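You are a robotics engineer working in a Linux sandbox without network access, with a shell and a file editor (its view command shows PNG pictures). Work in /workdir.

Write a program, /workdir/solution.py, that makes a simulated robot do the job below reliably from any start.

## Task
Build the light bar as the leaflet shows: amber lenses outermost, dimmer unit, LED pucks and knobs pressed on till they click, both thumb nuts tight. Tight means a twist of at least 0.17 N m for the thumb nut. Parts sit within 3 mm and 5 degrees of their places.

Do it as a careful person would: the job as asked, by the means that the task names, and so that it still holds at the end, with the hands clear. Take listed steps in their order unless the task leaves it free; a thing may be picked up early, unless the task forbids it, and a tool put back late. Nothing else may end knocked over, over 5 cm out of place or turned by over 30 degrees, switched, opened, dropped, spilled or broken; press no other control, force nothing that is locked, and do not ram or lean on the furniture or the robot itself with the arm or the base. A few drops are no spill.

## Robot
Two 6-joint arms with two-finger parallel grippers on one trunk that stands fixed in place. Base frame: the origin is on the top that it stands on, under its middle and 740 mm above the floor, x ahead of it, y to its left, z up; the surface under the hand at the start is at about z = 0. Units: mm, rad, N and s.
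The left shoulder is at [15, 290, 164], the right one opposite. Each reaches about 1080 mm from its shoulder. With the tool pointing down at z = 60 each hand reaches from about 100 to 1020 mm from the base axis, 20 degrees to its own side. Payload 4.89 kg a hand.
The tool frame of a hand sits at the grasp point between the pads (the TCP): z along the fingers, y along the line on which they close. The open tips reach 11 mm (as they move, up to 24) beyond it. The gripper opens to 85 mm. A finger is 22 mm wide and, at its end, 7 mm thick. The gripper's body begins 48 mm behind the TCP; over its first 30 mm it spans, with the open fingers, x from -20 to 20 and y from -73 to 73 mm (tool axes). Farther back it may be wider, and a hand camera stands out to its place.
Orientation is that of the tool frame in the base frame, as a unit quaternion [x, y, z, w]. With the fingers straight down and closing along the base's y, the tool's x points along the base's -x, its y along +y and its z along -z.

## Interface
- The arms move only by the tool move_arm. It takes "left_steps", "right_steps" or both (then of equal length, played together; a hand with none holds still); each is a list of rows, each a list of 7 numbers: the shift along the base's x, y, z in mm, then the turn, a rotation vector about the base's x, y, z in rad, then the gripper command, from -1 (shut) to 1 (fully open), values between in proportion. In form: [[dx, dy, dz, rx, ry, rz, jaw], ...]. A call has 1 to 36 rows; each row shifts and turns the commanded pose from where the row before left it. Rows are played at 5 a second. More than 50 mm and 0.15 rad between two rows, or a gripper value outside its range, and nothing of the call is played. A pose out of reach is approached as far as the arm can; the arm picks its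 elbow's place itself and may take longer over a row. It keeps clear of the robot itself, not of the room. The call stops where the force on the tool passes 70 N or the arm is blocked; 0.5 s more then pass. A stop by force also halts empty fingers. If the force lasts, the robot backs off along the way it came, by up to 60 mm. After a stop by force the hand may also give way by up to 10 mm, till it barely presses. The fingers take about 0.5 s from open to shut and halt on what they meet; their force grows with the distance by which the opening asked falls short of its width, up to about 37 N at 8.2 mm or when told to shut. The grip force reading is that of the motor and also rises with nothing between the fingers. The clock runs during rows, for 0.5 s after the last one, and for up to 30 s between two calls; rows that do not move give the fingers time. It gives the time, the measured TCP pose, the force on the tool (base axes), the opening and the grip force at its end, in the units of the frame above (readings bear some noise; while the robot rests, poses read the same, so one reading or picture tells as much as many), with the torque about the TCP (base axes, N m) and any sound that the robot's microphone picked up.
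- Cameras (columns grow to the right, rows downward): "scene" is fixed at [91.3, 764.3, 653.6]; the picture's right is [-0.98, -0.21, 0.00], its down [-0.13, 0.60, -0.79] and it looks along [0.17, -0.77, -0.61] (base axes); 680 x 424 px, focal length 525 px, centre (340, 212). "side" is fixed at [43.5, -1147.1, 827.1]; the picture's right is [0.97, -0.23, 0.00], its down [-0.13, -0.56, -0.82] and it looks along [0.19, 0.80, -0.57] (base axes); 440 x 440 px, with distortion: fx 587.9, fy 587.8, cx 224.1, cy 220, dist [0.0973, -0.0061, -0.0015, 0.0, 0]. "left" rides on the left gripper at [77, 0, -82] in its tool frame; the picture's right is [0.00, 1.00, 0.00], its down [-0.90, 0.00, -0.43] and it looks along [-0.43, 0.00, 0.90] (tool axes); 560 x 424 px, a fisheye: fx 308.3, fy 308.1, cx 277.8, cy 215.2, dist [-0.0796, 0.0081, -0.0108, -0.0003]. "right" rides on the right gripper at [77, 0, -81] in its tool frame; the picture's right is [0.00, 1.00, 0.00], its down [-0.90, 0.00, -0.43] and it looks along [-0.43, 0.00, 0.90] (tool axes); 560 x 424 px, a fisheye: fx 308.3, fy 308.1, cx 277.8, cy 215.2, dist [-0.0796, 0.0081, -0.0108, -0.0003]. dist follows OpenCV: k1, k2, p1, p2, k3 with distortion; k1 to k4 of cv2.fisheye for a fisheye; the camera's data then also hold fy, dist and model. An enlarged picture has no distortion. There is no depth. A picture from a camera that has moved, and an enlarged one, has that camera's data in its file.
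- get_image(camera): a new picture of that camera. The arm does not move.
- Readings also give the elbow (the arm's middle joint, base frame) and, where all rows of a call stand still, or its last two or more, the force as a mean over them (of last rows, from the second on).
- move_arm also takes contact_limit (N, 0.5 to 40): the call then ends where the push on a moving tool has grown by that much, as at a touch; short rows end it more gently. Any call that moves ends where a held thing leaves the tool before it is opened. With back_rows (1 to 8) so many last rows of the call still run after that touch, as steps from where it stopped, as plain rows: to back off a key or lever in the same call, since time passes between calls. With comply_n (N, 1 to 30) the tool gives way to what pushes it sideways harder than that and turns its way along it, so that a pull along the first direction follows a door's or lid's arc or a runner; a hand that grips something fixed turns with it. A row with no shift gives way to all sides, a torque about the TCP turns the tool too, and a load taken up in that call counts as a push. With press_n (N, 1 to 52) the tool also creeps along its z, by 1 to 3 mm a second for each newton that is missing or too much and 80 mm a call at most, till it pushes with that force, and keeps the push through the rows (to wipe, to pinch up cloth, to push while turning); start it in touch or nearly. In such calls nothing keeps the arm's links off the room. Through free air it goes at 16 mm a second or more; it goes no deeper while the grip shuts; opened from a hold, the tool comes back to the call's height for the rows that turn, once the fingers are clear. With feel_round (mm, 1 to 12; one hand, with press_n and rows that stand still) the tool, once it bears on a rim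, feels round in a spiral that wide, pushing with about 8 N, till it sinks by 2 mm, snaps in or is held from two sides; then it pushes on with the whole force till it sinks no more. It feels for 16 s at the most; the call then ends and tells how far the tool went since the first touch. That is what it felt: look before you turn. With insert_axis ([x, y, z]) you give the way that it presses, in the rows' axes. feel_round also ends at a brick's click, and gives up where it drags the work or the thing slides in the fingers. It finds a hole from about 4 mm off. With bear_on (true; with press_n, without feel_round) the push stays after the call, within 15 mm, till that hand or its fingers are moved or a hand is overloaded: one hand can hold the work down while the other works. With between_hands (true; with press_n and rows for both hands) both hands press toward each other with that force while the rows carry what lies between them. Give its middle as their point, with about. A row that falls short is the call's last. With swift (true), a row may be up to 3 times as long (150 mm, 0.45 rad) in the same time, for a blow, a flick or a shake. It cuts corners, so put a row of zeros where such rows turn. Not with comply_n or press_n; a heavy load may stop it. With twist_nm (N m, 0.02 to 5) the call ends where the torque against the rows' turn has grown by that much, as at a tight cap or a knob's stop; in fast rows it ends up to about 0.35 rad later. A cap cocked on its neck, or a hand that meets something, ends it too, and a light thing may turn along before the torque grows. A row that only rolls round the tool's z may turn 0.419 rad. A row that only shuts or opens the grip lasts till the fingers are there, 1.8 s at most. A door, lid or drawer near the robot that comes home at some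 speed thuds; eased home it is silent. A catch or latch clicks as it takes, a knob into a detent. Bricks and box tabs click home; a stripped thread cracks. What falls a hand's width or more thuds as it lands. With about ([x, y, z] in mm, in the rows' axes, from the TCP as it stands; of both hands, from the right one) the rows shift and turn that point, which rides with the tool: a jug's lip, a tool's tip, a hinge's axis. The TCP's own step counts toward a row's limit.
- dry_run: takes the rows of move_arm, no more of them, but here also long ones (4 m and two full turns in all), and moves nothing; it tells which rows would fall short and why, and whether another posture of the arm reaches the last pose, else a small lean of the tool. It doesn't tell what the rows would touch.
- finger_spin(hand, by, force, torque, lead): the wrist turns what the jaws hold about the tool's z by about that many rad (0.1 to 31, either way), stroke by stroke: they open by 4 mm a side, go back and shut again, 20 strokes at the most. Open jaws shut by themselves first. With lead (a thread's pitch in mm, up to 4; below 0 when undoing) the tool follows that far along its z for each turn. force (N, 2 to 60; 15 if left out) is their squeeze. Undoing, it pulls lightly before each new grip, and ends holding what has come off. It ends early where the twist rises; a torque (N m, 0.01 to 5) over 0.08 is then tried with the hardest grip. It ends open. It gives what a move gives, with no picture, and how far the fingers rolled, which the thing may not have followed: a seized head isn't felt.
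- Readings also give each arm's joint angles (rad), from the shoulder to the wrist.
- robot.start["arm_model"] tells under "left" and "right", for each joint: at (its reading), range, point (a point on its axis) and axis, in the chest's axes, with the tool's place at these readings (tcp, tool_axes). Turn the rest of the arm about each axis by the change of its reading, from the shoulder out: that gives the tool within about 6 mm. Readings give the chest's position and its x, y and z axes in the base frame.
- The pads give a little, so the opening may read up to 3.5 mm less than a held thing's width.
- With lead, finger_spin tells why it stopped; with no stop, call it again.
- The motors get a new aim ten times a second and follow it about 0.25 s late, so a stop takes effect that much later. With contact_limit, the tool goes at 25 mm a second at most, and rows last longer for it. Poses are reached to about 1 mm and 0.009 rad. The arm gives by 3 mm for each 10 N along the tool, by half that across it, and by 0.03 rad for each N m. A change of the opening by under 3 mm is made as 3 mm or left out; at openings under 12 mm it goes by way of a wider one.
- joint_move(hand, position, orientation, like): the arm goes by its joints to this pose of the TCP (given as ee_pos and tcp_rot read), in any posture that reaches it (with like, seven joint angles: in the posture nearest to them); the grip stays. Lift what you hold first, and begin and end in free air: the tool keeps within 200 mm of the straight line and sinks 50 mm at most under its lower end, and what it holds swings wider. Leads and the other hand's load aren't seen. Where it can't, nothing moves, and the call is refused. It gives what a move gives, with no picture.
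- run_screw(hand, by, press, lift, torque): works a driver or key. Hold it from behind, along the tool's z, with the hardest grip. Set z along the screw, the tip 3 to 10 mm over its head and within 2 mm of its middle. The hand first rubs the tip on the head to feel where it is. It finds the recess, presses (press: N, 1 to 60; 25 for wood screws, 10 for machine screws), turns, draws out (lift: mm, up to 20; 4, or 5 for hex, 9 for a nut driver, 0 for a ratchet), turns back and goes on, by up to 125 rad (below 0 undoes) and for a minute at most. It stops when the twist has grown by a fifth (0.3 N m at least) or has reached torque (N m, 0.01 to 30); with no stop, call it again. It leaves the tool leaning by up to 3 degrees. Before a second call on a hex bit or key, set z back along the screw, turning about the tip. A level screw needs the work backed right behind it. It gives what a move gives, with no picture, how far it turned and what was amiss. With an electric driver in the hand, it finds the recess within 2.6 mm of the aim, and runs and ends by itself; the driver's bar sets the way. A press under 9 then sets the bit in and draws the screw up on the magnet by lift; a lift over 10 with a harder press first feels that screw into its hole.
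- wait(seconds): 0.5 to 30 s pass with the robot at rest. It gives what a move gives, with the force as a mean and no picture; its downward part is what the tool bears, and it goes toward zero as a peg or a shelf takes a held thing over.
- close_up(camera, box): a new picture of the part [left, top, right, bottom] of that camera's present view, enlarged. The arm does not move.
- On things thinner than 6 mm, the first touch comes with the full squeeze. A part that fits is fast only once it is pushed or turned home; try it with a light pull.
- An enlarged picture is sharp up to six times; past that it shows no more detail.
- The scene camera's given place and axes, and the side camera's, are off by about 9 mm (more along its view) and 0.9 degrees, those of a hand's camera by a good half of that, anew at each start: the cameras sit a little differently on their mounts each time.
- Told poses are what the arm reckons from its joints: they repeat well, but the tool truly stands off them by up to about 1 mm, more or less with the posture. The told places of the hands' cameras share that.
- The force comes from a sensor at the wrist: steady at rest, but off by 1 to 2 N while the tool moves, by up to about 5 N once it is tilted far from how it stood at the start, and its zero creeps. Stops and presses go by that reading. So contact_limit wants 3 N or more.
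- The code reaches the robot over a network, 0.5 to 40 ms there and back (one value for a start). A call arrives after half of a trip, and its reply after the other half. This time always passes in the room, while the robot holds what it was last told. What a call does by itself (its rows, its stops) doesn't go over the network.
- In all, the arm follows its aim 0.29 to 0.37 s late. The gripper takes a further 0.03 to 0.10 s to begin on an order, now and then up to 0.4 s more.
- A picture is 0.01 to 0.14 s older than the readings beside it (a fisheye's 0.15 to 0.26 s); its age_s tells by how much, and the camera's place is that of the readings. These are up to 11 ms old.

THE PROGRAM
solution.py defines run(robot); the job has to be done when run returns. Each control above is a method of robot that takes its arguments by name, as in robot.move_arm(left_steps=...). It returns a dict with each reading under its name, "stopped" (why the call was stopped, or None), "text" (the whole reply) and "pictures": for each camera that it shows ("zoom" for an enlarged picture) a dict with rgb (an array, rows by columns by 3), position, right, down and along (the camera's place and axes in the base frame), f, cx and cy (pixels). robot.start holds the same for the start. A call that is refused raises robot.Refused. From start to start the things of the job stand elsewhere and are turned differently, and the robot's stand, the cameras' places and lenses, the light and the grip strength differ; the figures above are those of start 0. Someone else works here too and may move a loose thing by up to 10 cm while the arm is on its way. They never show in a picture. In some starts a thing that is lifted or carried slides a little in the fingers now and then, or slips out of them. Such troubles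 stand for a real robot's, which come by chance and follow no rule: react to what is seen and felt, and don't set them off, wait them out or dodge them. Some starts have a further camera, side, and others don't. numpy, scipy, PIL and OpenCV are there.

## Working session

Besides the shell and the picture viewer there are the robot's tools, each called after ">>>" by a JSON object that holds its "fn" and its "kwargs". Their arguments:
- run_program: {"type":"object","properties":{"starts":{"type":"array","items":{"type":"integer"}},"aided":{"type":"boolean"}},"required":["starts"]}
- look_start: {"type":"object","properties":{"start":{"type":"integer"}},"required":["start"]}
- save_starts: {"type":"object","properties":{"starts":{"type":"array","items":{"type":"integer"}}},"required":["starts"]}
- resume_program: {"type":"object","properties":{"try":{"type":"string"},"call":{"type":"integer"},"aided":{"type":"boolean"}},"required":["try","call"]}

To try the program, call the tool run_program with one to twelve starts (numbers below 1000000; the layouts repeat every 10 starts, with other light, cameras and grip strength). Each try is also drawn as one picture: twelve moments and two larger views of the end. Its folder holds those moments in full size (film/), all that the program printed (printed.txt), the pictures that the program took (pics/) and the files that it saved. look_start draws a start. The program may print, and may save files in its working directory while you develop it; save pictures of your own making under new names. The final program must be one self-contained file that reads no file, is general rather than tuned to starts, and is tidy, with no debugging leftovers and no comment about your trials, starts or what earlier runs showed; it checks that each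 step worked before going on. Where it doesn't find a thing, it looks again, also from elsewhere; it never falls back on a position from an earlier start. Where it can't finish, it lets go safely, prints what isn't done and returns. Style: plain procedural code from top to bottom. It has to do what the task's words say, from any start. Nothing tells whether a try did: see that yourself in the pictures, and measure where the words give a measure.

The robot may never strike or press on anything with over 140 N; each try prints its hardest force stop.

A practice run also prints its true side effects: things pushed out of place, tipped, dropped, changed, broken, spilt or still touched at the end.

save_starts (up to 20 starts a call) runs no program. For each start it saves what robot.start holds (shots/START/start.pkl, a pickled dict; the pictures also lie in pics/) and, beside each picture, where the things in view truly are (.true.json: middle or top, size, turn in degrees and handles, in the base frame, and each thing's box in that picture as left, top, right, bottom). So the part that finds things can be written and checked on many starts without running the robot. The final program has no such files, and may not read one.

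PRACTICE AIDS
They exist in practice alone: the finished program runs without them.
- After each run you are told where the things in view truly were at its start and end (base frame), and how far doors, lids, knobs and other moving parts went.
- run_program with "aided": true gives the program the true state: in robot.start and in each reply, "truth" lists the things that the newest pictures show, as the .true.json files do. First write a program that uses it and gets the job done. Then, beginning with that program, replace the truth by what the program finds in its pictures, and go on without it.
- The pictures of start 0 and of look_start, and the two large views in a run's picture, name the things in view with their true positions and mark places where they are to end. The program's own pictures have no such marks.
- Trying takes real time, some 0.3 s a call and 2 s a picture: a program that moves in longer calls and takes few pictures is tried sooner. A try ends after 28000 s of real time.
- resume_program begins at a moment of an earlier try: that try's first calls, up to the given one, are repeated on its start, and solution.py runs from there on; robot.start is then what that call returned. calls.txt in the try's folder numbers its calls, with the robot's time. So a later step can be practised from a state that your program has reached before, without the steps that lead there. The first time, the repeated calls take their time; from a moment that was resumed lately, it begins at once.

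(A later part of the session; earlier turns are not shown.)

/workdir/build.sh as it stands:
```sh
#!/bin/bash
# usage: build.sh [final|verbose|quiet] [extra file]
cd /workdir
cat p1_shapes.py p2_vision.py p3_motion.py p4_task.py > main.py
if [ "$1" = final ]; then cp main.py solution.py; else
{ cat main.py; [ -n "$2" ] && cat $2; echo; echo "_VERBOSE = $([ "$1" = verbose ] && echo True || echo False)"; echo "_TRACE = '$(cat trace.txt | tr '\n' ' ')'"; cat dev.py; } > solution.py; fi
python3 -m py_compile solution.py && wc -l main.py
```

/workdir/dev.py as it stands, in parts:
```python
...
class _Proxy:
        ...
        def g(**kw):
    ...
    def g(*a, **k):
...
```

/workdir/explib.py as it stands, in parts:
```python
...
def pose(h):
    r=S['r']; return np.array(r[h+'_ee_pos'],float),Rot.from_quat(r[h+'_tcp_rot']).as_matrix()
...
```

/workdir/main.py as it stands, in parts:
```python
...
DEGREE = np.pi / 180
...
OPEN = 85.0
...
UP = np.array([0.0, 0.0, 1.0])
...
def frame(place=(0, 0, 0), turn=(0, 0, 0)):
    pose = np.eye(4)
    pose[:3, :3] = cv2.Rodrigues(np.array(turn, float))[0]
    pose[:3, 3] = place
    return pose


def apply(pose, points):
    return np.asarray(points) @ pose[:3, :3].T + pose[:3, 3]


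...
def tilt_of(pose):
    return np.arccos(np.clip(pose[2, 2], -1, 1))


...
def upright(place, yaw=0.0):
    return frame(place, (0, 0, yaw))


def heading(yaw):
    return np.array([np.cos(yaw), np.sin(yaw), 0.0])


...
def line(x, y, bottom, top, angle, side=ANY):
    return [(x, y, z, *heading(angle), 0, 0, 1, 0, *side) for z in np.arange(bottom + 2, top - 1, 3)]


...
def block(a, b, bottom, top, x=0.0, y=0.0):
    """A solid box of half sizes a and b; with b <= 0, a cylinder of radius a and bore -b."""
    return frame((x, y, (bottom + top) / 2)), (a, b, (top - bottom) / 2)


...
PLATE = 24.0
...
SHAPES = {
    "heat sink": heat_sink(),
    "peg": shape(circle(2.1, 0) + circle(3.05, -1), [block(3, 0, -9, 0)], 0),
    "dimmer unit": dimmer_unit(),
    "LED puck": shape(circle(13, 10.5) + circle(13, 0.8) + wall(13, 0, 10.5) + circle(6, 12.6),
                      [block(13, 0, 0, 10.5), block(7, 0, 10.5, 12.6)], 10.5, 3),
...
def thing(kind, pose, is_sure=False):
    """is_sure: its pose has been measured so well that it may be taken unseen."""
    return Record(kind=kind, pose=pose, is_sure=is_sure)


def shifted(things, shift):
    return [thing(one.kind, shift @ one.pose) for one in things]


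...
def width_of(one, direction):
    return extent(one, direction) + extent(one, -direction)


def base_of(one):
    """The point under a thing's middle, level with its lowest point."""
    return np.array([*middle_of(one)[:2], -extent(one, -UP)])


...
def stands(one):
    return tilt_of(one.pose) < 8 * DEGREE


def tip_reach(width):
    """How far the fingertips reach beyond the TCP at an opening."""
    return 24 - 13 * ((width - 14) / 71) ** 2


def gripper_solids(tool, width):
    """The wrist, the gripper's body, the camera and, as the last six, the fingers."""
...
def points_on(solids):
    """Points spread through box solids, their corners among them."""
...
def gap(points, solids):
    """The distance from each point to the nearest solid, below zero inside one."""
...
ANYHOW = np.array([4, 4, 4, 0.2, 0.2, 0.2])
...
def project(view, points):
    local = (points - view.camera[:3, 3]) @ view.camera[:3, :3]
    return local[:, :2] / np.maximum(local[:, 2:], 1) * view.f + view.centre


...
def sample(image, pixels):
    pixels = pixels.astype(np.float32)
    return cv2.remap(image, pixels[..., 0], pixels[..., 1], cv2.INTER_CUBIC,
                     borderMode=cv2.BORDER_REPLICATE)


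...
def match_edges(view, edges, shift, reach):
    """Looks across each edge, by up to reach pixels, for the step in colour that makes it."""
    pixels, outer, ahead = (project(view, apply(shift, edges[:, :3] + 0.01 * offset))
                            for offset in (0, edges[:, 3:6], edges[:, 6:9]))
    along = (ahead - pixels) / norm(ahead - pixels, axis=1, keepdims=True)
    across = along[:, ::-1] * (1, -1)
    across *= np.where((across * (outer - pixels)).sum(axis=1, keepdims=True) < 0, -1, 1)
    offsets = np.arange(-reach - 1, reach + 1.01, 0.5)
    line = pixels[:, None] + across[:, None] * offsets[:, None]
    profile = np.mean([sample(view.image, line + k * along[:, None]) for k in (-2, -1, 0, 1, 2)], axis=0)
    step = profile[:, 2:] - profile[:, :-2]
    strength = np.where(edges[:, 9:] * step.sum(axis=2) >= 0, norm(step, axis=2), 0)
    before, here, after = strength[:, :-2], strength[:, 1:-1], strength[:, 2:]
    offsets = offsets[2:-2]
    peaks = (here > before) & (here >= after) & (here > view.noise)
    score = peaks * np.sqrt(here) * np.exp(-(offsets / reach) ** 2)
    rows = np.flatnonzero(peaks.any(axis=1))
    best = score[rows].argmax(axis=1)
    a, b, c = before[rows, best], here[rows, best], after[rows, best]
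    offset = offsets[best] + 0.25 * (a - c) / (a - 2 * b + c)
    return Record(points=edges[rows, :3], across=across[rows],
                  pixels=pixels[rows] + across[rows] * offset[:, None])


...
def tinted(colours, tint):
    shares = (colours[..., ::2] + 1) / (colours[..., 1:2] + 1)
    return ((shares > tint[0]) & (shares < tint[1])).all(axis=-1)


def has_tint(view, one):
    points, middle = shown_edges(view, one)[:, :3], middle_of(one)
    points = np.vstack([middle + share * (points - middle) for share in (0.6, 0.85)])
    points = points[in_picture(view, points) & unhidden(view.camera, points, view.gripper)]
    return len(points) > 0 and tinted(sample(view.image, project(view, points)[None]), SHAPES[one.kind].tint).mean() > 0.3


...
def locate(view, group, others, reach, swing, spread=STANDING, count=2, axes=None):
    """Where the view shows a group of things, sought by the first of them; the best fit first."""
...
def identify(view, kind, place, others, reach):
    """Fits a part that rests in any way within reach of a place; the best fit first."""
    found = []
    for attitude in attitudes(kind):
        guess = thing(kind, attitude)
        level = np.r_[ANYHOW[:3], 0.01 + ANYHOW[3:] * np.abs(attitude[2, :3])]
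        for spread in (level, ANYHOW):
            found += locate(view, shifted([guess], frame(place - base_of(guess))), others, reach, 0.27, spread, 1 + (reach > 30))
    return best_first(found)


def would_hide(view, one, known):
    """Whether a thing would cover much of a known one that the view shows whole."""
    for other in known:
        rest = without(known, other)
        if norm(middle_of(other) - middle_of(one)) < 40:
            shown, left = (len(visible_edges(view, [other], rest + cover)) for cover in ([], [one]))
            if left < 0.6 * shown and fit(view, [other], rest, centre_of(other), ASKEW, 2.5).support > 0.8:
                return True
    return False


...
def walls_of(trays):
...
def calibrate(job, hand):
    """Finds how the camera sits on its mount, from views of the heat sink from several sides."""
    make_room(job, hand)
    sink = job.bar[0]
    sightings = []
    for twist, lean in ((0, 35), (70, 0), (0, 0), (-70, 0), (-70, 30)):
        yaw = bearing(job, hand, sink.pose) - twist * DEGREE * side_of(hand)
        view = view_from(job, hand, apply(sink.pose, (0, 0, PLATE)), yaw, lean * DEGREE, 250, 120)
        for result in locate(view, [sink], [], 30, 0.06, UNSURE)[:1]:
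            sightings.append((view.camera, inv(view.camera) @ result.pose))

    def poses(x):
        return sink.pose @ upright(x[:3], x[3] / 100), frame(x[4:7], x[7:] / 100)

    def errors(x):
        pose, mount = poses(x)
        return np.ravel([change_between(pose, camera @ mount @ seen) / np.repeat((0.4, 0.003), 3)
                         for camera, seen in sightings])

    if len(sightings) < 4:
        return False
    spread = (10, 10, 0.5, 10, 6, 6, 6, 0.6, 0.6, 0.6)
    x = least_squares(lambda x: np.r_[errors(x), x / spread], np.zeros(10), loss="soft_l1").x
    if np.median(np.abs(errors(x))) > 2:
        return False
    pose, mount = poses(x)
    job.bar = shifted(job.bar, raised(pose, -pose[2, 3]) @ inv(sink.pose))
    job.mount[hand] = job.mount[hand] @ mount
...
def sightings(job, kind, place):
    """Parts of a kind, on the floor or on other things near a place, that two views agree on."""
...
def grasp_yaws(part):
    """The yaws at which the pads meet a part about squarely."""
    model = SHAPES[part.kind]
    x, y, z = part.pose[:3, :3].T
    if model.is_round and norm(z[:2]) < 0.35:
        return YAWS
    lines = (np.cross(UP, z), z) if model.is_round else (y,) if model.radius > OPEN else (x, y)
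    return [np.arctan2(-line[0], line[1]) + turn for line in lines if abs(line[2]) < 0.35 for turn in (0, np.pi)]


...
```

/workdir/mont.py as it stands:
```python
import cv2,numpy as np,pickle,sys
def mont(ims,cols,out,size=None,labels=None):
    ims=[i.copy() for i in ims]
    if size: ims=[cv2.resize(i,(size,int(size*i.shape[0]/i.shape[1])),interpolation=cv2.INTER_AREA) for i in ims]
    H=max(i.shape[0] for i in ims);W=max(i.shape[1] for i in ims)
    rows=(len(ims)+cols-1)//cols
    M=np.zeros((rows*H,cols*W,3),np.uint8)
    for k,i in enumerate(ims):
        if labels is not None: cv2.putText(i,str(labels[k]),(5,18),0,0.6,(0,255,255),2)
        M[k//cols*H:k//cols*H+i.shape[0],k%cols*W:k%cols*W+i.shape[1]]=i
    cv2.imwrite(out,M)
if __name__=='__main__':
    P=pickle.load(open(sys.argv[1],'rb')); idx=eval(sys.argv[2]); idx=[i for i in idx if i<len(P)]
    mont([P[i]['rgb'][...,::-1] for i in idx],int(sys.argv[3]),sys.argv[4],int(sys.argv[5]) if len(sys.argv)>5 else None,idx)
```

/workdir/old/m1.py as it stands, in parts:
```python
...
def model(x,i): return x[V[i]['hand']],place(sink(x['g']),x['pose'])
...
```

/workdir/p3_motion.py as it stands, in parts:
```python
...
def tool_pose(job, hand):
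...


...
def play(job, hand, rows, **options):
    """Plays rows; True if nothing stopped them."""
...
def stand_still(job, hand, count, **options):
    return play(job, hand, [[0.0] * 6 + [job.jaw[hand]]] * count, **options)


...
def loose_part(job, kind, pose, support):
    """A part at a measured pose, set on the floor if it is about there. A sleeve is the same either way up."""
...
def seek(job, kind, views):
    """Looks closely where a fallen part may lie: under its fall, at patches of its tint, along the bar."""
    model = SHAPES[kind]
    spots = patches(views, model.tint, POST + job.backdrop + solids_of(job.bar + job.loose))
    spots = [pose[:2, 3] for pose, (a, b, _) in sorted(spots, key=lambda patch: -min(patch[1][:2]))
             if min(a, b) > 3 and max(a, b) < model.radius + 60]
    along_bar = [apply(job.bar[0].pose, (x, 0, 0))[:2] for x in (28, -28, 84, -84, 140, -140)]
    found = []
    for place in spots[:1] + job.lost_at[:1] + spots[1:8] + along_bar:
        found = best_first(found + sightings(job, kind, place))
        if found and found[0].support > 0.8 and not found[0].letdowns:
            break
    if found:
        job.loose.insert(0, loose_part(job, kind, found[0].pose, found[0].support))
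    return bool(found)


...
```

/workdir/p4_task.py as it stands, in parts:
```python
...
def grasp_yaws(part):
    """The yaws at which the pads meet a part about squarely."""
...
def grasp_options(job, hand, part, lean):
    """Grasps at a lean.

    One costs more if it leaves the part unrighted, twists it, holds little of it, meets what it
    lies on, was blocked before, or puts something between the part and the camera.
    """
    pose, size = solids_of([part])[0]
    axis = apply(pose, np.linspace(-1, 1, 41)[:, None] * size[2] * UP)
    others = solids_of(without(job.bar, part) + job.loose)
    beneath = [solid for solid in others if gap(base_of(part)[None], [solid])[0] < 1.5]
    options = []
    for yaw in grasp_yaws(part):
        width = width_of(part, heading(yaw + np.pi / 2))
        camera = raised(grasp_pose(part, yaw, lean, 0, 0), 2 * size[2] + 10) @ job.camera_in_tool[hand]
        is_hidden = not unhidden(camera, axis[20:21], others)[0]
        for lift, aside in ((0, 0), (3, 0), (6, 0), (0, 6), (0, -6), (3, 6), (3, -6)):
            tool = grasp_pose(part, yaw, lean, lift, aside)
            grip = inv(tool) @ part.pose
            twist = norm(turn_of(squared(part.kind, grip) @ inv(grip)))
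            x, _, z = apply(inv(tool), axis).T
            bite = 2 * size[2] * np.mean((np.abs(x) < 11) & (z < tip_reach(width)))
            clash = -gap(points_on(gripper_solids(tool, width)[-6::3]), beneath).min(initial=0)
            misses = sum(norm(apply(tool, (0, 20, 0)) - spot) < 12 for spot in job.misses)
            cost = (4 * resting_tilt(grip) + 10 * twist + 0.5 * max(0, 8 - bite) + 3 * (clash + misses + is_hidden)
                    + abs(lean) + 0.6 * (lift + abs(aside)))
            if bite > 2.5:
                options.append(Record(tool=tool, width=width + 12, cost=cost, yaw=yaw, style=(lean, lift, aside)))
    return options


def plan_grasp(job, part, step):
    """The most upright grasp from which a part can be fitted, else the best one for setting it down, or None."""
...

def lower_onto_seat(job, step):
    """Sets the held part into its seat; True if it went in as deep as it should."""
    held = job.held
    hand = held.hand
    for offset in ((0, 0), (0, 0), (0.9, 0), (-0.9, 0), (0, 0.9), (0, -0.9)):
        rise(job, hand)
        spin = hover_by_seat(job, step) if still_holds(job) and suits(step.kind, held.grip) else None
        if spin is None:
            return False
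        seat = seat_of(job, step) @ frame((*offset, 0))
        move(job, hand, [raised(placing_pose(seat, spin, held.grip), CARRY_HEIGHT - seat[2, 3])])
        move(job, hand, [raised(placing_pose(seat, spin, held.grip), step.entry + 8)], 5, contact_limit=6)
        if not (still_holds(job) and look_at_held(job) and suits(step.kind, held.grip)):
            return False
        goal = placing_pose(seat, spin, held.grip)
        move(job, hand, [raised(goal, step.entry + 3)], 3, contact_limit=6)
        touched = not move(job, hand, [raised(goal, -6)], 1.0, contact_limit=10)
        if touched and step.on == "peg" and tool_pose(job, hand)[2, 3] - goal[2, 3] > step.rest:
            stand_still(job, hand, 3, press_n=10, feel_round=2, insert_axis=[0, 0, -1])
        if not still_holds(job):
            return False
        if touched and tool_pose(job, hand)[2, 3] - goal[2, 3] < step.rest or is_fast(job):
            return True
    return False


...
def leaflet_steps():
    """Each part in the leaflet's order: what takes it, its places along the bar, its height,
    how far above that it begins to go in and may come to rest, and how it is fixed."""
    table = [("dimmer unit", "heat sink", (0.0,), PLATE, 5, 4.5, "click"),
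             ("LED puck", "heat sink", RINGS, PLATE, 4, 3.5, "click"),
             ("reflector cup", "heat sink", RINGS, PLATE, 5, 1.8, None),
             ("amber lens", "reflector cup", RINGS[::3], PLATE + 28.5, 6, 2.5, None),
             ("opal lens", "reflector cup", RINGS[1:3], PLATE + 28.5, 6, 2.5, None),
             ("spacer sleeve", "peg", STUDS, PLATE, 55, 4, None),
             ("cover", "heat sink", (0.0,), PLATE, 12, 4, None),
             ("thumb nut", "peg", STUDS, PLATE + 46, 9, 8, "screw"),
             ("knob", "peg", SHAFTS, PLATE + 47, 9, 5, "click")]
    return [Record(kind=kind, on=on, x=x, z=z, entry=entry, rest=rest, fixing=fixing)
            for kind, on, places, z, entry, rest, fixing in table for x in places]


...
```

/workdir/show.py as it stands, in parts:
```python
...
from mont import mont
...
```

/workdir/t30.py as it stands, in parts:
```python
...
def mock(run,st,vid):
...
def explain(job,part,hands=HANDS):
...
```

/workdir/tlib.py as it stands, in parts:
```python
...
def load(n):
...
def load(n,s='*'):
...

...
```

```bash
cd /workdir && awk '/install  cover/{f=1} f' runs/023_start72/log.txt | grep -v "ident v" | sed -n 10,24p | cut -c1-220; grep -n "" runs/023_start72/calls.txt | sed -n 872,882p | cut -c1-200; python3 - <<'EOF'
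import json,glob
f=sorted(glob.glob('/workdir/shots/3/pics/*.true.json'))[0]
d=json.load(open(f)); print(type(d)); print(json.dumps(d)[:700])
EOF
python3 show.py 23:72 "[116,117,118]" 3 520 raw
```

```text
  < pick None HELD
  > lower_onto_seat  cover@0.0 #865 real2202
    > hover_by_seat  cover@0.0 #866 real2204
      > look_at_bar  right [188.4, -82.39, 25.03] #868 real2206
        fit v116 heat sink 20 sup 0.76/703 [-0.97  1.47  0.03] [ 0.02 -0.07 -0.09] res 0.42
      < look_at_bar v116 [187.42, -80.91, 0.03, 86.98, 0.0]
    < hover_by_seat 0 
    > look_at_held  #872 real2214
      fit v117 cover 1 sup 0.87/165 [ 0.07 -0.18  0.56] [-0.26  0.05 -0.12] res 0.21
    < look_at_held True (array([ 0.31, -0.06, 38.55]), array([-0.16, -0.26]))
    err done [ 0.2   0.1  -0.48] [-1.2   3.2   2.49] F [-0.2, 0.4, -0.9]
    #876 t1412.8 move r 21 {'contact_limit': 10} [187.4, -80.4, 65.5] F [-0.4, 0.9, 0.0] T [0.06, -0.01, 0.02] w 55.9 stopped in row 17 (right hand): contact
    err STOP [0.2  0.3  8.92] [1.62 3.13 2.49] F [-0.4, 0.9, 0.0]
  < lower_onto_seat True 
  > inspect  right cover@0.0 0.60 #878 real2224
872:872 1406.7 s move_arm
873:873 1407.7 s wait
874:874 1407.7 s close_up
875:875 1408.9 s move_arm
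876:876 1412.8 s move_arm
877:877 1414.3 s move_arm
878:878 1416.2 s move_arm
879:879 1417.2 s wait
880:880 1417.2 s close_up
881:881 1422.1 s move_arm
882:882 1423.2 s wait
<class 'dict'>
{"time_s": 0.0, "things": [{"name": "heat sink", "centre": [251.0, -71.0, 40.0], "size": [312.0, 60.0, 79.0], "yaw": -96.0, "tilt": 0, "foot_top_z": [0.0, 79.0], "box": [103, -83, 404, -10]}, {"name": "reflector cup", "centre": [266.0, 349.0, 21.0], "size": [40.0, 40.0, 34.0], "yaw": -93.0, "tilt": 0, "foot_top_z": [4.0, 39.0], "box": [483, -24, 539, 36]}, {"name": "amber lens", "centre": [219.0, -342.0, 13.0], "size": [38.0, 38.0, 18.0], "yaw": -97.0, "tilt": 0, "foot_top_z": [4.0, 22.0], "box": [71, -54, 113, -18]}, {"name": "reflector cup", "centre": [338.0, 347.0, 21.0], "size": [40.0, 40.0, 34.0], "yaw": -93.0, "tilt": 0, "foot_top_z": [4.0, 39.0], "box": [495, 11, 541, 65]}, {"name": "
```

View /workdir/v/a.png

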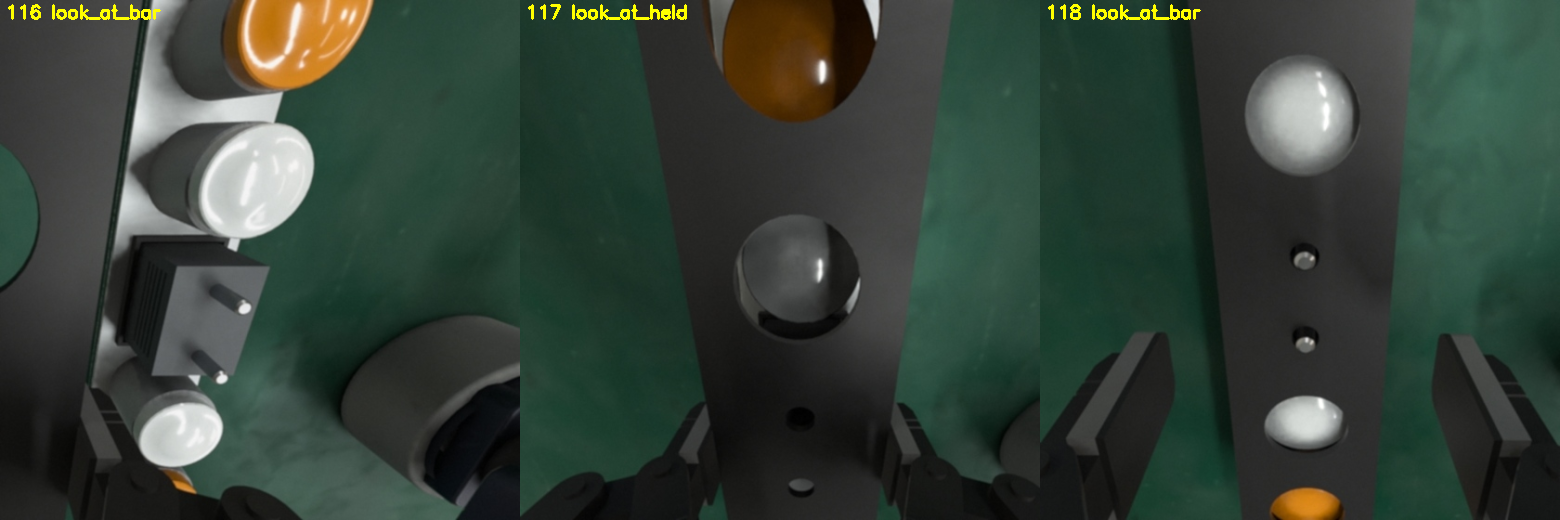

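```bash
cd /workdir && cat > solution.py <<'EOF'
def show(robot, tag, r):
    p = robot.get_image(camera='right')
    t = [(x['name'][:5], x['centre'], x['foot_top_z'], x['tilt']) for x in p.get('truth', {}).get('things', p.get('truth', [])) if x['name'][:5] in ('light', 'amber', 'opal ', 'heat ')] if isinstance(p.get('truth'), dict) else [(x['name'][:5], x['centre'], x['foot_top_z'], x['tilt']) for x in p.get('truth', []) if x['name'][:5] in ('light',)]
    print(tag, r['right_ee_pos'], r['right_contact_force'], r['right_ft_torque'], r['stopped'], t)
def run(robot):
    show(robot, 'start', robot.start)
    for f in (10, 18, 26, 34):
        r = robot.move_arm(right_steps=[[0, 0, 0, 0, 0, 0, -1]] * 12, press_n=f)
        show(robot, 'press %d' % f, r)
    r = robot.move_arm(right_steps=[[0, 0, 4, 0, 0, 0, -1]] * 3)
    r = robot.move_arm(right_steps=[[0, 0, -1, 0, 0, 0, -1]] * 20, contact_limit=10)
    show(robot, 'touch', r)
    w = [[1, 0, 0, 0, 0, 0, -1], [-1, 0, 0, 0, 0, 0, -1], [-1, 0, 0, 0, 0, 0, -1], [1, 0, 0, 0, 0, 0, -1], [0, 1, 0, 0, 0, 0, -1], [0, -1, 0, 0, 0, 0, -1], [0, -1, 0, 0, 0, 0, -1], [0, 1, 0, 0, 0, 0, -1]]
    r = robot.move_arm(right_steps=[x for x in w for _ in range(2)], press_n=15)
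    show(robot, 'wiggle', r)
EOF
```

```text
(no output)
```

>>> {"fn": "resume_program", "kwargs": {"try": "023_start72", "call": 876, "aided": true}}

```text
start 72: the program ran to its end; ended at 1432 s after 14 calls; force stops 0; side effects: bar cover is still touched; picture: runs/024_start72/film.png
truly, at the start (base frame, mm): heat sink middle [187.0, -82.0, 40.0], turned 88.0 degrees; reflector cup middle [261.0, 344.0, 21.0], turned -82.0 degrees; amber lens middle [291.0, -327.0, 13.0], turned -109.0 degrees; reflector cup middle [332.0, 357.0, 21.0], turned -82.0 degrees; opal lens middle [336.0, -421.0, 13.0], turned -109.0 degrees; reflector cup middle [341.0, 285.0, 21.0], turned -82.0 degrees; opal lens middle [266.0, -395.0, 13.0], turned -109.0 degrees; reflector cup middle [354.0, 214.0, 21.0], turned -82.0 degrees; amber lens middle [361.0, -349.0, 13.0], turned -109.0 degrees; light bar cover middle [356.0, -71.0, 23.0], turned 70.0 degrees; spacer sleeve middle [242.0, -467.0, 25.0], turned -109.0 degrees; spacer sleeve middle [299.0, -486.0, 25.0], turned -109.0 degrees; dimmer unit middle [187.0, 329.0, 32.0], turned -79.0 degrees; led puck middle [196.0, 252.0, 10.0], turned -82.0 degrees; led puck middle [209.0, 189.0, 10.0], turned -82.0 degrees; led puck middle [277.0, 197.0, 10.0], turned -82.0 degrees
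truly, at the end (base frame, mm): heat sink middle [187.0, -82.0, 40.0], turned 88.0 degrees; reflector cup middle [184.0, -138.0, 41.0], turned -143.0 degrees; amber lens middle [191.0, 21.0, 61.0], turned -52.0 degrees; reflector cup middle [189.0, -27.0, 41.0], turned -103.0 degrees; opal lens middle [189.0, -26.0, 61.0], turned -37.0 degrees; reflector cup middle [182.0, -186.0, 41.0], turned -99.0 degrees; opal lens middle [184.0, -138.0, 61.0], turned -37.0 degrees; reflector cup middle [191.0, 21.0, 41.0], turned -135.0 degrees; amber lens middle [182.0, -185.0, 61.0], turned -77.0 degrees; light bar cover middle [187.0, -82.0, 49.0], turned 87.0 degrees; spacer sleeve middle [193.0, 59.0, 45.0], turned -7.0 degrees; spacer sleeve middle [180.0, -223.0, 45.0], turned -28.0 degrees; dimmer unit middle [187.0, -82.0, 52.0], turned -93.0 degrees; led puck middle [185.0, -138.0, 30.0], turned -107.0 degrees; led puck middle [189.0, -26.0, 30.0], turned -99.0 degrees; led puck middle [191.0, 22.0, 30.0], turned -114.0 degrees
start [187.4, -80.5, 65.5] [-0.4, 0.9, 0.0] [0.06, -0.01, 0.02] stopped in row 17 (right hand): the force on the tool changed by as much as was asked; the commanded pose now lies on the row's line, as far along as the tool got [('light', [187.0, -81.0, 50.0], [28.0, 73.0], 0)]
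press 10 [187.4, -80.5, 65.5] [-2.5, -1.2, 10.6] [-0.44, 0.02, -0.04] None [('light', [187.0, -81.0, 50.0], [27.0, 73.0], 0)]
press 18 [187.5, -80.5, 65.4] [-3.4, -3.3, 15.5] [-0.02, -0.01, 0.08] None [('light', [187.0, -81.0, 50.0], [27.0, 73.0], 0)]
press 26 [187.6, -80.4, 65.3] [-2.2, -2.6, 23.2] [-0.26, 0.03, 0.09] None [('light', [187.0, -81.0, 50.0], [27.0, 73.0], 0)]
press 34 [188.0, -79.6, 55.6] [-4.7, 0.0, 27.0] [-0.03, -0.05, 0.16] None [('light', [188.0, -81.0, 50.0], [27.0, 73.0], 1)]
touch [187.5, -80.8, 55.5] [0.4, 1.2, 0.6] [-0.1, 0.04, 0.12] stopped in row 7 (right hand): the force on the tool changed by as much as was asked; the commanded pose now lies on the row's line, as far along as the tool got [('light', [187.0, -82.0, 50.0], [27.0, 73.0], 1)]
wiggle [187.7, -80.5, 53.9] [-0.5, -1.0, 13.3] [-0.29, 0.18, -0.02] None [('light', [187.0, -82.0, 49.0], [24.0, 73.0], 1)]
```

```bash
cd /workdir && cat > solution.py <<'EOF'
import numpy as np
def show(robot, tag, r):
    p = robot.get_image(camera='right')
    t = [(x['name'][:2], x['centre'][:2]) + ((x['foot_top_z'], x['yaw']) if x['name'][:2] == 'li' else ()) for x in p.get('truth', []) if x['name'][:5] in ('light', 'heat ')]
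    print(tag, r['right_ee_pos'], r['right_contact_force'], r['right_ft_torque'], r['stopped'], t)
def run(robot):
    show(robot, 'start', robot.start)
    for rad in (1.0, 1.5, 2.0, 2.5):
        a = np.arange(0, 17) * np.pi / 4
        p = np.vstack([[0, 0], np.c_[rad * np.cos(a), rad * np.sin(a)], [0, 0], [0, 0]])
        rows = [[*map(float, d), 0, 0, 0, 0, -1] for d in np.diff(p, axis=0)]
        r = robot.move_arm(right_steps=rows, press_n=8)
        show(robot, 'circle %.1f' % rad, r)
EOF
```

```text
(no output)
```

>>> {"fn": "resume_program", "kwargs": {"try": "023_start72", "call": 876, "aided": true}}

```text
start 72: the program ran to its end; ended at 1431 s after 9 calls; force stops 0; side effects: bar cover is still touched; picture: runs/025_start72/film.png
truly, at the start (base frame, mm): heat sink middle [187.0, -82.0, 40.0], turned 88.0 degrees; reflector cup middle [261.0, 344.0, 21.0], turned -82.0 degrees; amber lens middle [291.0, -327.0, 13.0], turned -109.0 degrees; reflector cup middle [332.0, 357.0, 21.0], turned -82.0 degrees; opal lens middle [336.0, -421.0, 13.0], turned -109.0 degrees; reflector cup middle [341.0, 285.0, 21.0], turned -82.0 degrees; opal lens middle [266.0, -395.0, 13.0], turned -109.0 degrees; reflector cup middle [354.0, 214.0, 21.0], turned -82.0 degrees; amber lens middle [361.0, -349.0, 13.0], turned -109.0 degrees; light bar cover middle [356.0, -71.0, 23.0], turned 70.0 degrees; spacer sleeve middle [242.0, -467.0, 25.0], turned -109.0 degrees; spacer sleeve middle [299.0, -486.0, 25.0], turned -109.0 degrees; dimmer unit middle [187.0, 329.0, 32.0], turned -79.0 degrees; led puck middle [196.0, 252.0, 10.0], turned -82.0 degrees; led puck middle [209.0, 189.0, 10.0], turned -82.0 degrees; led puck middle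 [277.0, 197.0, 10.0], turned -82.0 degrees
truly, at the end (base frame, mm): heat sink middle [187.0, -82.0, 40.0], turned 88.0 degrees; amber lens middle [191.0, 21.0, 61.0], turned -52.0 degrees; reflector cup middle [189.0, -27.0, 41.0], turned -103.0 degrees; opal lens middle [189.0, -26.0, 61.0], turned -37.0 degrees; reflector cup middle [182.0, -185.0, 41.0], turned -99.0 degrees; opal lens middle [184.0, -138.0, 61.0], turned -37.0 degrees; amber lens middle [182.0, -185.0, 61.0], turned -77.0 degrees; light bar cover middle [188.0, -82.0, 47.0], turned 88.0 degrees; dimmer unit middle [187.0, -82.0, 52.0], turned -93.0 degrees; thumb nut middle [430.0, -368.0, 11.0], turned -109.0 degrees; dimmer knob middle [396.0, -473.0, 12.0], turned -109.0 degrees; thumb nut middle [412.0, -421.0, 11.0], turned -109.0 degrees; dimmer knob middle [380.0, -520.0, 12.0], turned -109.0 degrees; reflector tray middle [270.0, 275.0, 6.0], turned -82.0 degrees; lens tray middle [336.0, -419.0, 6.0], turned -109.0 degrees; leaflet middle [609.0, -75.0, 133.0], turned -90.0 degrees
start [187.4, -80.5, 65.5] [-0.4, 0.9, 0.0] [0.06, -0.01, 0.02] stopped in row 17 (right hand): the force on the tool changed by as much as was asked; the commanded pose now lies on the row's line, as far along as the tool got [('he', [187.0, -82.0]), ('li', [187.0, -81.0], [28.0, 73.0], 88.0)]
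circle 1.0 [187.5, -80.9, 62.4] [-1.7, 0.2, 7.6] [-0.41, 0.02, -0.06] None [('he', [187.0, -82.0]), ('li', [187.0, -81.0], [24.0, 70.0], 87.0)]
circle 1.5 [187.6, -80.8, 62.4] [-2.2, -0.4, 6.5] [-0.21, -0.02, 0.04] None [('he', [187.0, -82.0]), ('li', [187.0, -81.0], [24.0, 70.0], 88.0)]
circle 2.0 [187.8, -80.9, 62.4] [-0.5, -2.4, 6.2] [-0.05, -0.02, 0.1] None [('he', [187.0, -82.0]), ('li', [188.0, -81.0], [24.0, 70.0], 88.0)]
circle 2.5 [188.0, -81.1, 62.3] [0.0, -0.4, 6.0] [-0.17, -0.03, 0.14] None [('he', [187.0, -82.0]), ('li', [188.0, -82.0], [24.0, 70.0], 88.0)]
```

```bash
cd /workdir && cat > solution.py <<'EOF'
def show(robot, tag, r):
    p = robot.get_image(camera='right')
    t = [(x['name'][:2], x['centre'][:2]) + ((x['foot_top_z'], x['yaw']) if x['name'][:2] == 'li' else ()) for x in p.get('truth', []) if x['name'][:5] in ('light', 'heat ')]
    print(tag, r['time'], r['right_ee_pos'], r['right_contact_force'], r['stopped'], t, [l for l in r['text'].split('\n') if not l.startswith(('time', 'left', 'right_', 'chest'))])
def run(robot):
    for k in range(2):
        r = robot.move_arm(right_steps=[[0, 0, 0, 0, 0, 0, -1]] * 3, press_n=10, feel_round=2, insert_axis=[0, 0, -1])
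        show(robot, 'feel', r)
EOF
```

```text
(no output)
```

>>> {"fn": "resume_program", "kwargs": {"try": "023_start72", "call": 876, "aided": true}}

```text
start 72: the program ran to its end; ended at 1433 s after 4 calls; force stops 0; side effects: bar cover is still touched; picture: runs/026_start72/film.png
truly, at the start (base frame, mm): heat sink middle [187.0, -82.0, 40.0], turned 88.0 degrees; reflector cup middle [261.0, 344.0, 21.0], turned -82.0 degrees; amber lens middle [291.0, -327.0, 13.0], turned -109.0 degrees; reflector cup middle [332.0, 357.0, 21.0], turned -82.0 degrees; opal lens middle [336.0, -421.0, 13.0], turned -109.0 degrees; reflector cup middle [341.0, 285.0, 21.0], turned -82.0 degrees; opal lens middle [266.0, -395.0, 13.0], turned -109.0 degrees; reflector cup middle [354.0, 214.0, 21.0], turned -82.0 degrees; amber lens middle [361.0, -349.0, 13.0], turned -109.0 degrees; light bar cover middle [356.0, -71.0, 23.0], turned 70.0 degrees; spacer sleeve middle [242.0, -467.0, 25.0], turned -109.0 degrees; spacer sleeve middle [299.0, -486.0, 25.0], turned -109.0 degrees; dimmer unit middle [187.0, 329.0, 32.0], turned -79.0 degrees; led puck middle [196.0, 252.0, 10.0], turned -82.0 degrees; led puck middle [209.0, 189.0, 10.0], turned -82.0 degrees; led puck middle [277.0, 197.0, 10.0], turned -82.0 degrees
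truly, at the end (base frame, mm): heat sink middle [185.0, -87.0, 40.0], turned 87.0 degrees; amber lens middle [191.0, 17.0, 61.0], turned -53.0 degrees; reflector cup middle [188.0, -31.0, 41.0], turned -104.0 degrees; opal lens middle [188.0, -30.0, 61.0], turned -37.0 degrees; reflector cup middle [179.0, -190.0, 41.0], turned -99.0 degrees; opal lens middle [182.0, -142.0, 61.0], turned -38.0 degrees; amber lens middle [179.0, -190.0, 61.0], turned -78.0 degrees; light bar cover middle [184.0, -86.0, 47.0], turned 87.0 degrees; dimmer unit middle [185.0, -87.0, 52.0], turned -93.0 degrees; thumb nut middle [430.0, -368.0, 11.0], turned -109.0 degrees; dimmer knob middle [396.0, -473.0, 12.0], turned -109.0 degrees; thumb nut middle [412.0, -421.0, 11.0], turned -109.0 degrees; dimmer knob middle [380.0, -520.0, 12.0], turned -109.0 degrees; reflector tray middle [270.0, 275.0, 6.0], turned -82.0 degrees; lens tray middle [336.0, -419.0, 6.0], turned -109.0 degrees; leaflet middle [609.0, -75.0, 133.0], turned -90.0 degrees
feel 1426.7 [187.2, -82.0, 62.2] [0.2, 0.2, -0.5] stopped in row 3 (right hand): it sank and bears again, or is held from two sides; the commanded pose is now the measured one [('he', [187.0, -83.0]), ('li', [187.0, -82.0], [24.0, 70.0], 87.0)] ["right joints allow a turn about the tool's z of: [3.665, -2.269]", 'the right tool went since the first touch: [-0.1, -1.5, -3.3]', 'stopped in row 3 (right hand): it sank and bears again, or is held from two sides; the commanded pose is now the measured one']
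feel 1432.9 [183.9, -85.6, 61.9] [-0.4, 0.8, 2.5] stopped in row 3 (right hand): it sank and bears again, or is held from two sides; the commanded pose is now the measured one [('he', [185.0, -87.0]), ('li', [184.0, -86.0], [24.0, 70.0], 87.0)] ["right joints allow a turn about the tool's z of: [3.665, -2.269]", 'the right tool went since the first touch: [-3.2, -3.7, -0.2]', 'stopped in row 3 (right hand): it sank and bears again, or is held from two sides; the commanded pose is now the measured one']
```

```bash
cd /workdir && mkdir -p old/v6 && python3 - <<'EOF'
import re
def sub(f,a,b):
    s=open(f).read(); assert s.count(a)==1,(f,a,s.count(a)); open(f,'w').write(s.replace(a,b))
f='p4_task.py'
sub(f,'''    """Grasps at a lean.

    One costs''','''    """Grasps at a lean that take no tray's rim between the fingers.

    One costs''')
sub(f,'''    options = []
    for yaw in grasp_yaws(part):
        width = width_of(part, heading(yaw + np.pi / 2))''','''    rims = walls_of(job.trays)
    asides = (0, 6, -6) if stands(part) else (0, 6, -6, 9, -9)
    options = []
    for yaw in grasp_yaws(part):
        width = width_of(part, heading(yaw + np.pi / 2))
        pinch = points_on([block(11, width / 2 + 7, tip_reach(width) - 38, tip_reach(width))])''')
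sub(f,'''        for lift, aside in ((0, 0), (3, 0), (6, 0), (0, 6), (0, -6), (3, 6), (3, -6)):''','''        for lift, aside in (*product((0, 3), asides), (6, 0)):''')
sub(f,'''            clash = -gap(points_on(gripper_solids(tool, width)[-6::3]), beneath).min(initial=0)''','''            clash = -gap(apply(tool, pinch), beneath).min(initial=0)''')
sub(f,'''            if bite > 2.5:
''','''            if bite > 2.5 and gap(apply(tool, pinch), rims).min() > 0:
''')
sub(f,'''def lower_onto_seat(job, step):''','''def work_in(job, step):
    """Works the held part, under a light push, past a peg's end or a lens's edge on which it has caught."""
    hand = job.held.hand
    if step.on == "peg":
        stand_still(job, hand, 3, press_n=10, feel_round=2, insert_axis=[0, 0, -1])
    elif step.kind == "cover":
        way = [(0, 0, 0), *(1.3 * heading(eighth * np.pi / 4) for eighth in range(17)), (0, 0, 0)]
        play(job, hand, [shift + [0, 0, 0, job.jaw[hand]] for shift in np.diff(way, axis=0).tolist()], press_n=8)


def lower_onto_seat(job, step):''')
sub(f,'''        if touched and step.on == "peg" and tool_pose(job, hand)[2, 3] - goal[2, 3] > step.rest:
            stand_still(job, hand, 3, press_n=10, feel_round=2, insert_axis=[0, 0, -1])
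''','''        if touched and tool_pose(job, hand)[2, 3] - goal[2, 3] > step.rest:
            work_in(job, step)
''')
sub(f,'''("cover", "heat sink", (0.0,), PLATE, 12, 4, None)''','''("cover", "heat sink", (0.0,), PLATE, 12, 1, None)''')
f='p3_motion.py'
sub(f,'''             if min(a, b) > 3 and max(a, b) < model.radius + 60]''','''             if min(a, b) > 3 and max(a, b) < model.radius + 60 and pose[0, 3] > 100]''')
EOF
./build.sh final; awk 'length>120{print FILENAME": "FNR": "length}' p[1-4]_*.py
cat > t31.py <<'EOF'
exec(open('t30.py').read().split("if __name__")[0])
job=mock(23,74,129)
part=thing('spacer sleeve',upright((274.73,180,7),-172.04*DEGREE)@frame(turn=(0,89.77*DEGREE,0)))
explain(job,part,['left'])
job=mock(23,75,71)
V,F=pickle.load(open('runs/023_start75/views.pkl','rb'))
p=[m for m in F if m[0]==72]; part=thing(*max(p,key=lambda m:m[2])[1][0]); part=loose_part(job,part.kind,part.pose,1); print(part.pose[:3,3],tilt_of(part.pose)/DEGREE, [(t[0][:3,3],t[1]) for t in job.trays])
explain(job,part,['right'])
step=[s for s in job.steps if s.kind=='amber lens'][1]
make_room=lambda *a:None
t=time.time(); g=plan_grasp(job,part,step); print(g.hand,g.yaw/DEGREE,g.style,g.rank,time.time()-t)
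EOF
python3 t31.py
```

```text
1576 main.py
p2_vision.py: 187: 122
p2_vision.py: 225: 129
left 0 40 2 room4.0 yaw278 (0, -9) tw0.3 fa266 c11.7 | room4.0 yaw278 (3, -9) tw0.3 fa269 c13.5
left 15 34 0 room2.7 yaw98 (0, 9) tw2.8 fa251 c12.0 | room-0.2 yaw98 (0, 6) tw2.8 fa251 c10.2
left 30 24 0 room-4.1 yaw278 (0, -6) tw0.3 fa276 c10.4 | room-4.3 yaw-172 (3, -9) tw1.9 fa208 c15.4
left 45 26 0 room-1.8 yaw98 (3, 0) tw2.8 fa230 c8.9 | room-3.1 yaw8 (3, 9) tw1.2 fa269 c16.2
left 60 26 0 room-1.8 yaw98 (0, 0) tw2.8 fa216 c7.4 | room-1.8 yaw98 (3, 0) tw2.8 fa219 c9.2
left -30 24 0 room-4.1 yaw98 (0, 6) tw2.9 fa276 c13.4 | room-5.7 yaw-172 (0, -9) tw1.9 fa285 c12.2
[ 286.8 -202.7    3.1] 10.978637785029424 [(array([331.3, 365.3,   6.5]), [126.0, 127.0, 6.0]), (array([ 271.9, -345.1,    6.5]), [126.0, 127.0, 6.0])]
right 0 44 21 room3.7 yaw90 (0, 0) tw0.6 fa271 c0.6 | room3.3 yaw90 (3, 0) tw0.6 fa271 c2.4
right 15 51 29 room1.7 yaw90 (3, 0) tw0.5 fa278 c2.6 | room4.7 yaw270 (0, 0) tw2.6 fa261 c0.8
right 30 66 29 room4.9 yaw270 (0, 0) tw2.6 fa250 c1.1 | room2.4 yaw75 (3, 0) tw0.3 fa280 c3.6
right 45 65 12 room2.5 yaw270 (0, 0) tw2.6 fa239 c1.3 | room2.8 yaw270 (3, 0) tw2.6 fa240 c3.1
right 60 54 9 room2.9 yaw270 (3, 0) tw2.6 fa219 c9.6 | room3.1 yaw270 (0, -6) tw2.6 fa214 c11.4
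right -30 66 20 room4.9 yaw90 (0, 0) tw0.6 fa250 c1.1 | room5.1 yaw90 (3, 0) tw0.6 fa250 c2.9
right 90.0 (np.float64(-0.5235987755982988), 0, 0) 3.196283070125977 5.592783689498901
```

```bash
cd /workdir && python3 - <<'EOF'
def sub(f,a,b):
    s=open(f).read(); assert s.count(a)==1,(f,a,s.count(a)); open(f,'w').write(s.replace(a,b))
f='p2_vision.py'
sub(f,'''    return len(points) > 0 and tinted(sample(view.image, project(view, points)[None]), SHAPES[one.kind].tint).mean() > 0.3
''','''    if len(points) == 0:
        return False
    return tinted(sample(view.image, project(view, points)[None]), SHAPES[one.kind].tint).mean() > 0.3
''')
sub(f,'''        guess = thing(kind, attitude)
        level = np.r_[ANYHOW[:3], 0.01 + ANYHOW[3:] * np.abs(attitude[2, :3])]
        for spread in (level, ANYHOW):
            found += locate(view, shifted([guess], frame(place - base_of(guess))), others, reach, 0.27, spread, 1 + (reach > 30))
''','''        guess = thing(kind, frame(place - base_of(thing(kind, attitude))) @ attitude)
        level = np.r_[ANYHOW[:3], 0.01 + ANYHOW[3:] * np.abs(attitude[2, :3])]
        for spread in (level, ANYHOW):
            found += locate(view, [guess], others, reach, 0.27, spread, 2 if reach > 30 else 1)
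''')
sub(f,'''    line = pixels[:, None] + across[:, None] * offsets[:, None]
    profile = np.mean([sample(view.image, line + k''','''    scan = pixels[:, None] + across[:, None] * offsets[:, None]
    profile = np.mean([sample(view.image, scan + k''')
f='p3_motion.py'
sub(f,'''    sightings = []
    for twist''','''    samples = []
    for twist''')
sub(f,'''            sightings.append((view.camera''','''            samples.append((view.camera''')
sub(f,'''for camera, seen in sightings])''','''for camera, seen in samples])''')
sub(f,'''    if len(sightings) < 4:''','''    if len(samples) < 4:''')
f='p4_task.py'
sub(f,'''    lines = (np.cross(UP, z), z) if model.is_round else (y,) if model.radius > OPEN else (x, y)
    return [np.arctan2(-line[0], line[1]) + turn for line in lines if abs(line[2]) < 0.35 for turn in (0, np.pi)]
''','''    axes = (np.cross(UP, z), z) if model.is_round else (y,) if model.radius > OPEN else (x, y)
    return [np.arctan2(-axis[0], axis[1]) + turn for axis in axes if abs(axis[2]) < 0.35 for turn in (0, np.pi)]
''')
EOF
./build.sh final; awk 'length>120{print FILENAME": "FNR": "length}' p[1-4]_*.py
python3 - <<'EOF'
import ast,re
s=open('/workdir/main.py').read(); t=ast.parse(s)
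top=[n.name for n in t.body if isinstance(n,ast.FunctionDef)]+[x.id for n in t.body if isinstance(n,ast.Assign) for tg in n.targets for x in ast.walk(tg) if isinstance(x,ast.Name)]
print('unused top',[n for n in top if len(re.findall(r'\b'+n+r'\b',s))<2])
for fn in t.body:
    if isinstance(fn,ast.FunctionDef):
        st={x.id for x in ast.walk(fn) if isinstance(x,ast.Name) and isinstance(x.ctx,ast.Store)}|{a.arg for a in ast.walk(fn) if isinstance(a,ast.arg)}
        ld={x.id for x in ast.walk(fn) if isinstance(x,ast.Name) and isinstance(x.ctx,ast.Load)}
        if st-ld-{'_'}: print(fn.name,'unused',st-ld-{'_'})
        if st&set(top): print(fn.name,'shadows',st&set(top))
        import builtins
        und=ld-st-set(top)-set(dir(builtins))-{'np','cv2','inv','norm','least_squares','Rotation','product','Record'}-{x.name for x in ast.walk(fn) if isinstance(x,ast.FunctionDef)}
        if und: print(fn.name,'undefined',und)
EOF
cat > x5.py <<'EOF'


def run(robot):
    job = Record(robot=robot, reply=robot.start, jaw={'right': -1.0}, held=Record(hand='right'), is_home=False)
    for k in range(2):
        p = robot.get_image(camera='right')
        print(job.reply['right_ee_pos'], [(x['name'][:2], x['centre'][:2], x['foot_top_z']) for x in p['truth'] if x['name'][:5] in ('light', 'heat ')])
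        if not k: work_in(job, Record(on='heat sink', kind='cover'))
EOF
cat main.py x5.py > solution.py
```

```text
1578 main.py
unused top []
would_hide shadows {'cover'}
run undefined {'refusal'}
```

>>> {"fn": "resume_program", "kwargs": {"try": "023_start72", "call": 876, "aided": true}}

```text
start 72: the program ran to its end; ended at 1417 s after 3 calls; force stops 0; side effects: bar cover is still touched; picture: runs/027_start72/film.png
truly, at the start (base frame, mm): heat sink middle [187.0, -82.0, 40.0], turned 88.0 degrees; reflector cup middle [261.0, 344.0, 21.0], turned -82.0 degrees; amber lens middle [291.0, -327.0, 13.0], turned -109.0 degrees; reflector cup middle [332.0, 357.0, 21.0], turned -82.0 degrees; opal lens middle [336.0, -421.0, 13.0], turned -109.0 degrees; reflector cup middle [341.0, 285.0, 21.0], turned -82.0 degrees; opal lens middle [266.0, -395.0, 13.0], turned -109.0 degrees; reflector cup middle [354.0, 214.0, 21.0], turned -82.0 degrees; amber lens middle [361.0, -349.0, 13.0], turned -109.0 degrees; light bar cover middle [356.0, -71.0, 23.0], turned 70.0 degrees; spacer sleeve middle [242.0, -467.0, 25.0], turned -109.0 degrees; spacer sleeve middle [299.0, -486.0, 25.0], turned -109.0 degrees; dimmer unit middle [187.0, 329.0, 32.0], turned -79.0 degrees; led puck middle [196.0, 252.0, 10.0], turned -82.0 degrees; led puck middle [209.0, 189.0, 10.0], turned -82.0 degrees; led puck middle [277.0, 197.0, 10.0], turned -82.0 degrees
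truly, at the end (base frame, mm): heat sink middle [187.0, -82.0, 40.0], turned 88.0 degrees; amber lens middle [191.0, 21.0, 61.0], turned -52.0 degrees; reflector cup middle [189.0, -27.0, 41.0], turned -103.0 degrees; opal lens middle [190.0, -26.0, 61.0], turned -37.0 degrees; reflector cup middle [182.0, -186.0, 41.0], turned -99.0 degrees; opal lens middle [184.0, -138.0, 61.0], turned -37.0 degrees; amber lens middle [182.0, -185.0, 61.0], turned -77.0 degrees; light bar cover middle [187.0, -81.0, 47.0], turned 87.0 degrees; dimmer unit middle [187.0, -82.0, 52.0], turned -93.0 degrees; thumb nut middle [430.0, -368.0, 11.0], turned -109.0 degrees; dimmer knob middle [396.0, -473.0, 12.0], turned -109.0 degrees; thumb nut middle [412.0, -421.0, 11.0], turned -109.0 degrees; dimmer knob middle [380.0, -520.0, 12.0], turned -109.0 degrees; reflector tray middle [270.0, 275.0, 6.0], turned -82.0 degrees; lens tray middle [336.0, -419.0, 6.0], turned -109.0 degrees; leaflet middle [609.0, -75.0, 133.0], turned -90.0 degrees
[187.4, -80.5, 65.5] [('he', [187.0, -82.0], [0.0, 79.0]), ('li', [187.0, -81.0], [28.0, 73.0])]
[187.6, -80.9, 62.3] [('he', [187.0, -82.0], [0.0, 79.0]), ('li', [187.0, -81.0], [24.0, 70.0])]
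```

>>> {"fn": "resume_program", "kwargs": {"try": "023_start78", "call": 777, "aided": true}}

```text
start 78: the program ran to its end; ended at 1454 s after 3 calls; force stops 0; side effects: bar cover is still touched; picture: runs/028_start78/film.png
truly, at the start (base frame, mm): heat sink middle [181.0, -70.0, 40.0], turned 117.0 degrees; reflector cup middle [330.0, 360.0, 21.0], turned -102.0 degrees; amber lens middle [253.0, -302.0, 13.0], turned -92.0 degrees; reflector cup middle [401.0, 347.0, 21.0], turned -102.0 degrees; opal lens middle [323.0, -378.0, 13.0], turned -92.0 degrees; reflector cup middle [384.0, 277.0, 21.0], turned -102.0 degrees; opal lens middle [249.0, -374.0, 13.0], turned -92.0 degrees; reflector cup middle [371.0, 205.0, 21.0], turned -102.0 degrees; amber lens middle [326.0, -302.0, 13.0], turned -92.0 degrees; light bar cover middle [392.0, -32.0, 23.0], turned -93.0 degrees; spacer sleeve middle [246.0, -450.0, 25.0], turned -92.0 degrees; spacer sleeve middle [306.0, -452.0, 25.0], turned -92.0 degrees; dimmer unit middle [255.0, 372.0, 32.0], turned -99.0 degrees; led puck middle [236.0, 296.0, 10.0], turned -102.0 degrees; led puck middle [227.0, 233.0, 10.0], turned -102.0 degrees; led puck middle [293.0, 217.0, 10.0], turned -102.0 degrees
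truly, at the end (base frame, mm): heat sink middle [202.0, -57.0, 40.0], turned 96.0 degrees; reflector cup middle [197.0, -1.0, 41.0], turned -156.0 degrees; amber lens middle [191.0, 46.0, 61.0], turned -56.0 degrees; reflector cup middle [209.0, -112.0, 41.0], turned -156.0 degrees; opal lens middle [197.0, -1.0, 61.0], turned -46.0 degrees; reflector cup middle [214.0, -160.0, 41.0], turned -140.0 degrees; opal lens middle [209.0, -113.0, 61.0], turned -41.0 degrees; reflector cup middle [191.0, 46.0, 41.0], turned -140.0 degrees; amber lens middle [213.0, -160.0, 61.0], turned -3.0 degrees; light bar cover middle [203.0, -56.0, 47.0], turned -83.0 degrees; spacer sleeve middle [219.0, -197.0, 45.0], turned 3.0 degrees; spacer sleeve middle [187.0, 83.0, 45.0], turned 4.0 degrees; dimmer unit middle [202.0, -57.0, 52.0], turned 97.0 degrees; led puck middle [196.0, -1.0, 30.0], turned -140.0 degrees; led puck middle [209.0, -113.0, 30.0], turned -125.0 degrees; led puck middle [214.0, -160.0, 30.0], turned -108.0 degrees
[202.3, -56.5, 64.9] [('he', [202.0, -57.0], [0.0, 79.0]), ('li', [202.0, -56.0], [27.0, 73.0])]
[202.5, -56.8, 62.0] [('he', [202.0, -57.0], [0.0, 79.0]), ('li', [203.0, -56.0], [24.0, 70.0])]
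```

```bash
cd /workdir && sed -i 's/rest + cover)) for cover in (\[\], \[one\]))/rest + screen)) for screen in ([], [one]))/' p2_vision.py && ./build.sh final && cp p[1-4]_*.py old/v6/ && cmp main.py solution.py && grep -n "screen" solution.py
```

```text
1578 main.py
549:            shown, left = (len(visible_edges(view, [other], rest + screen)) for screen in ([], [one]))
```

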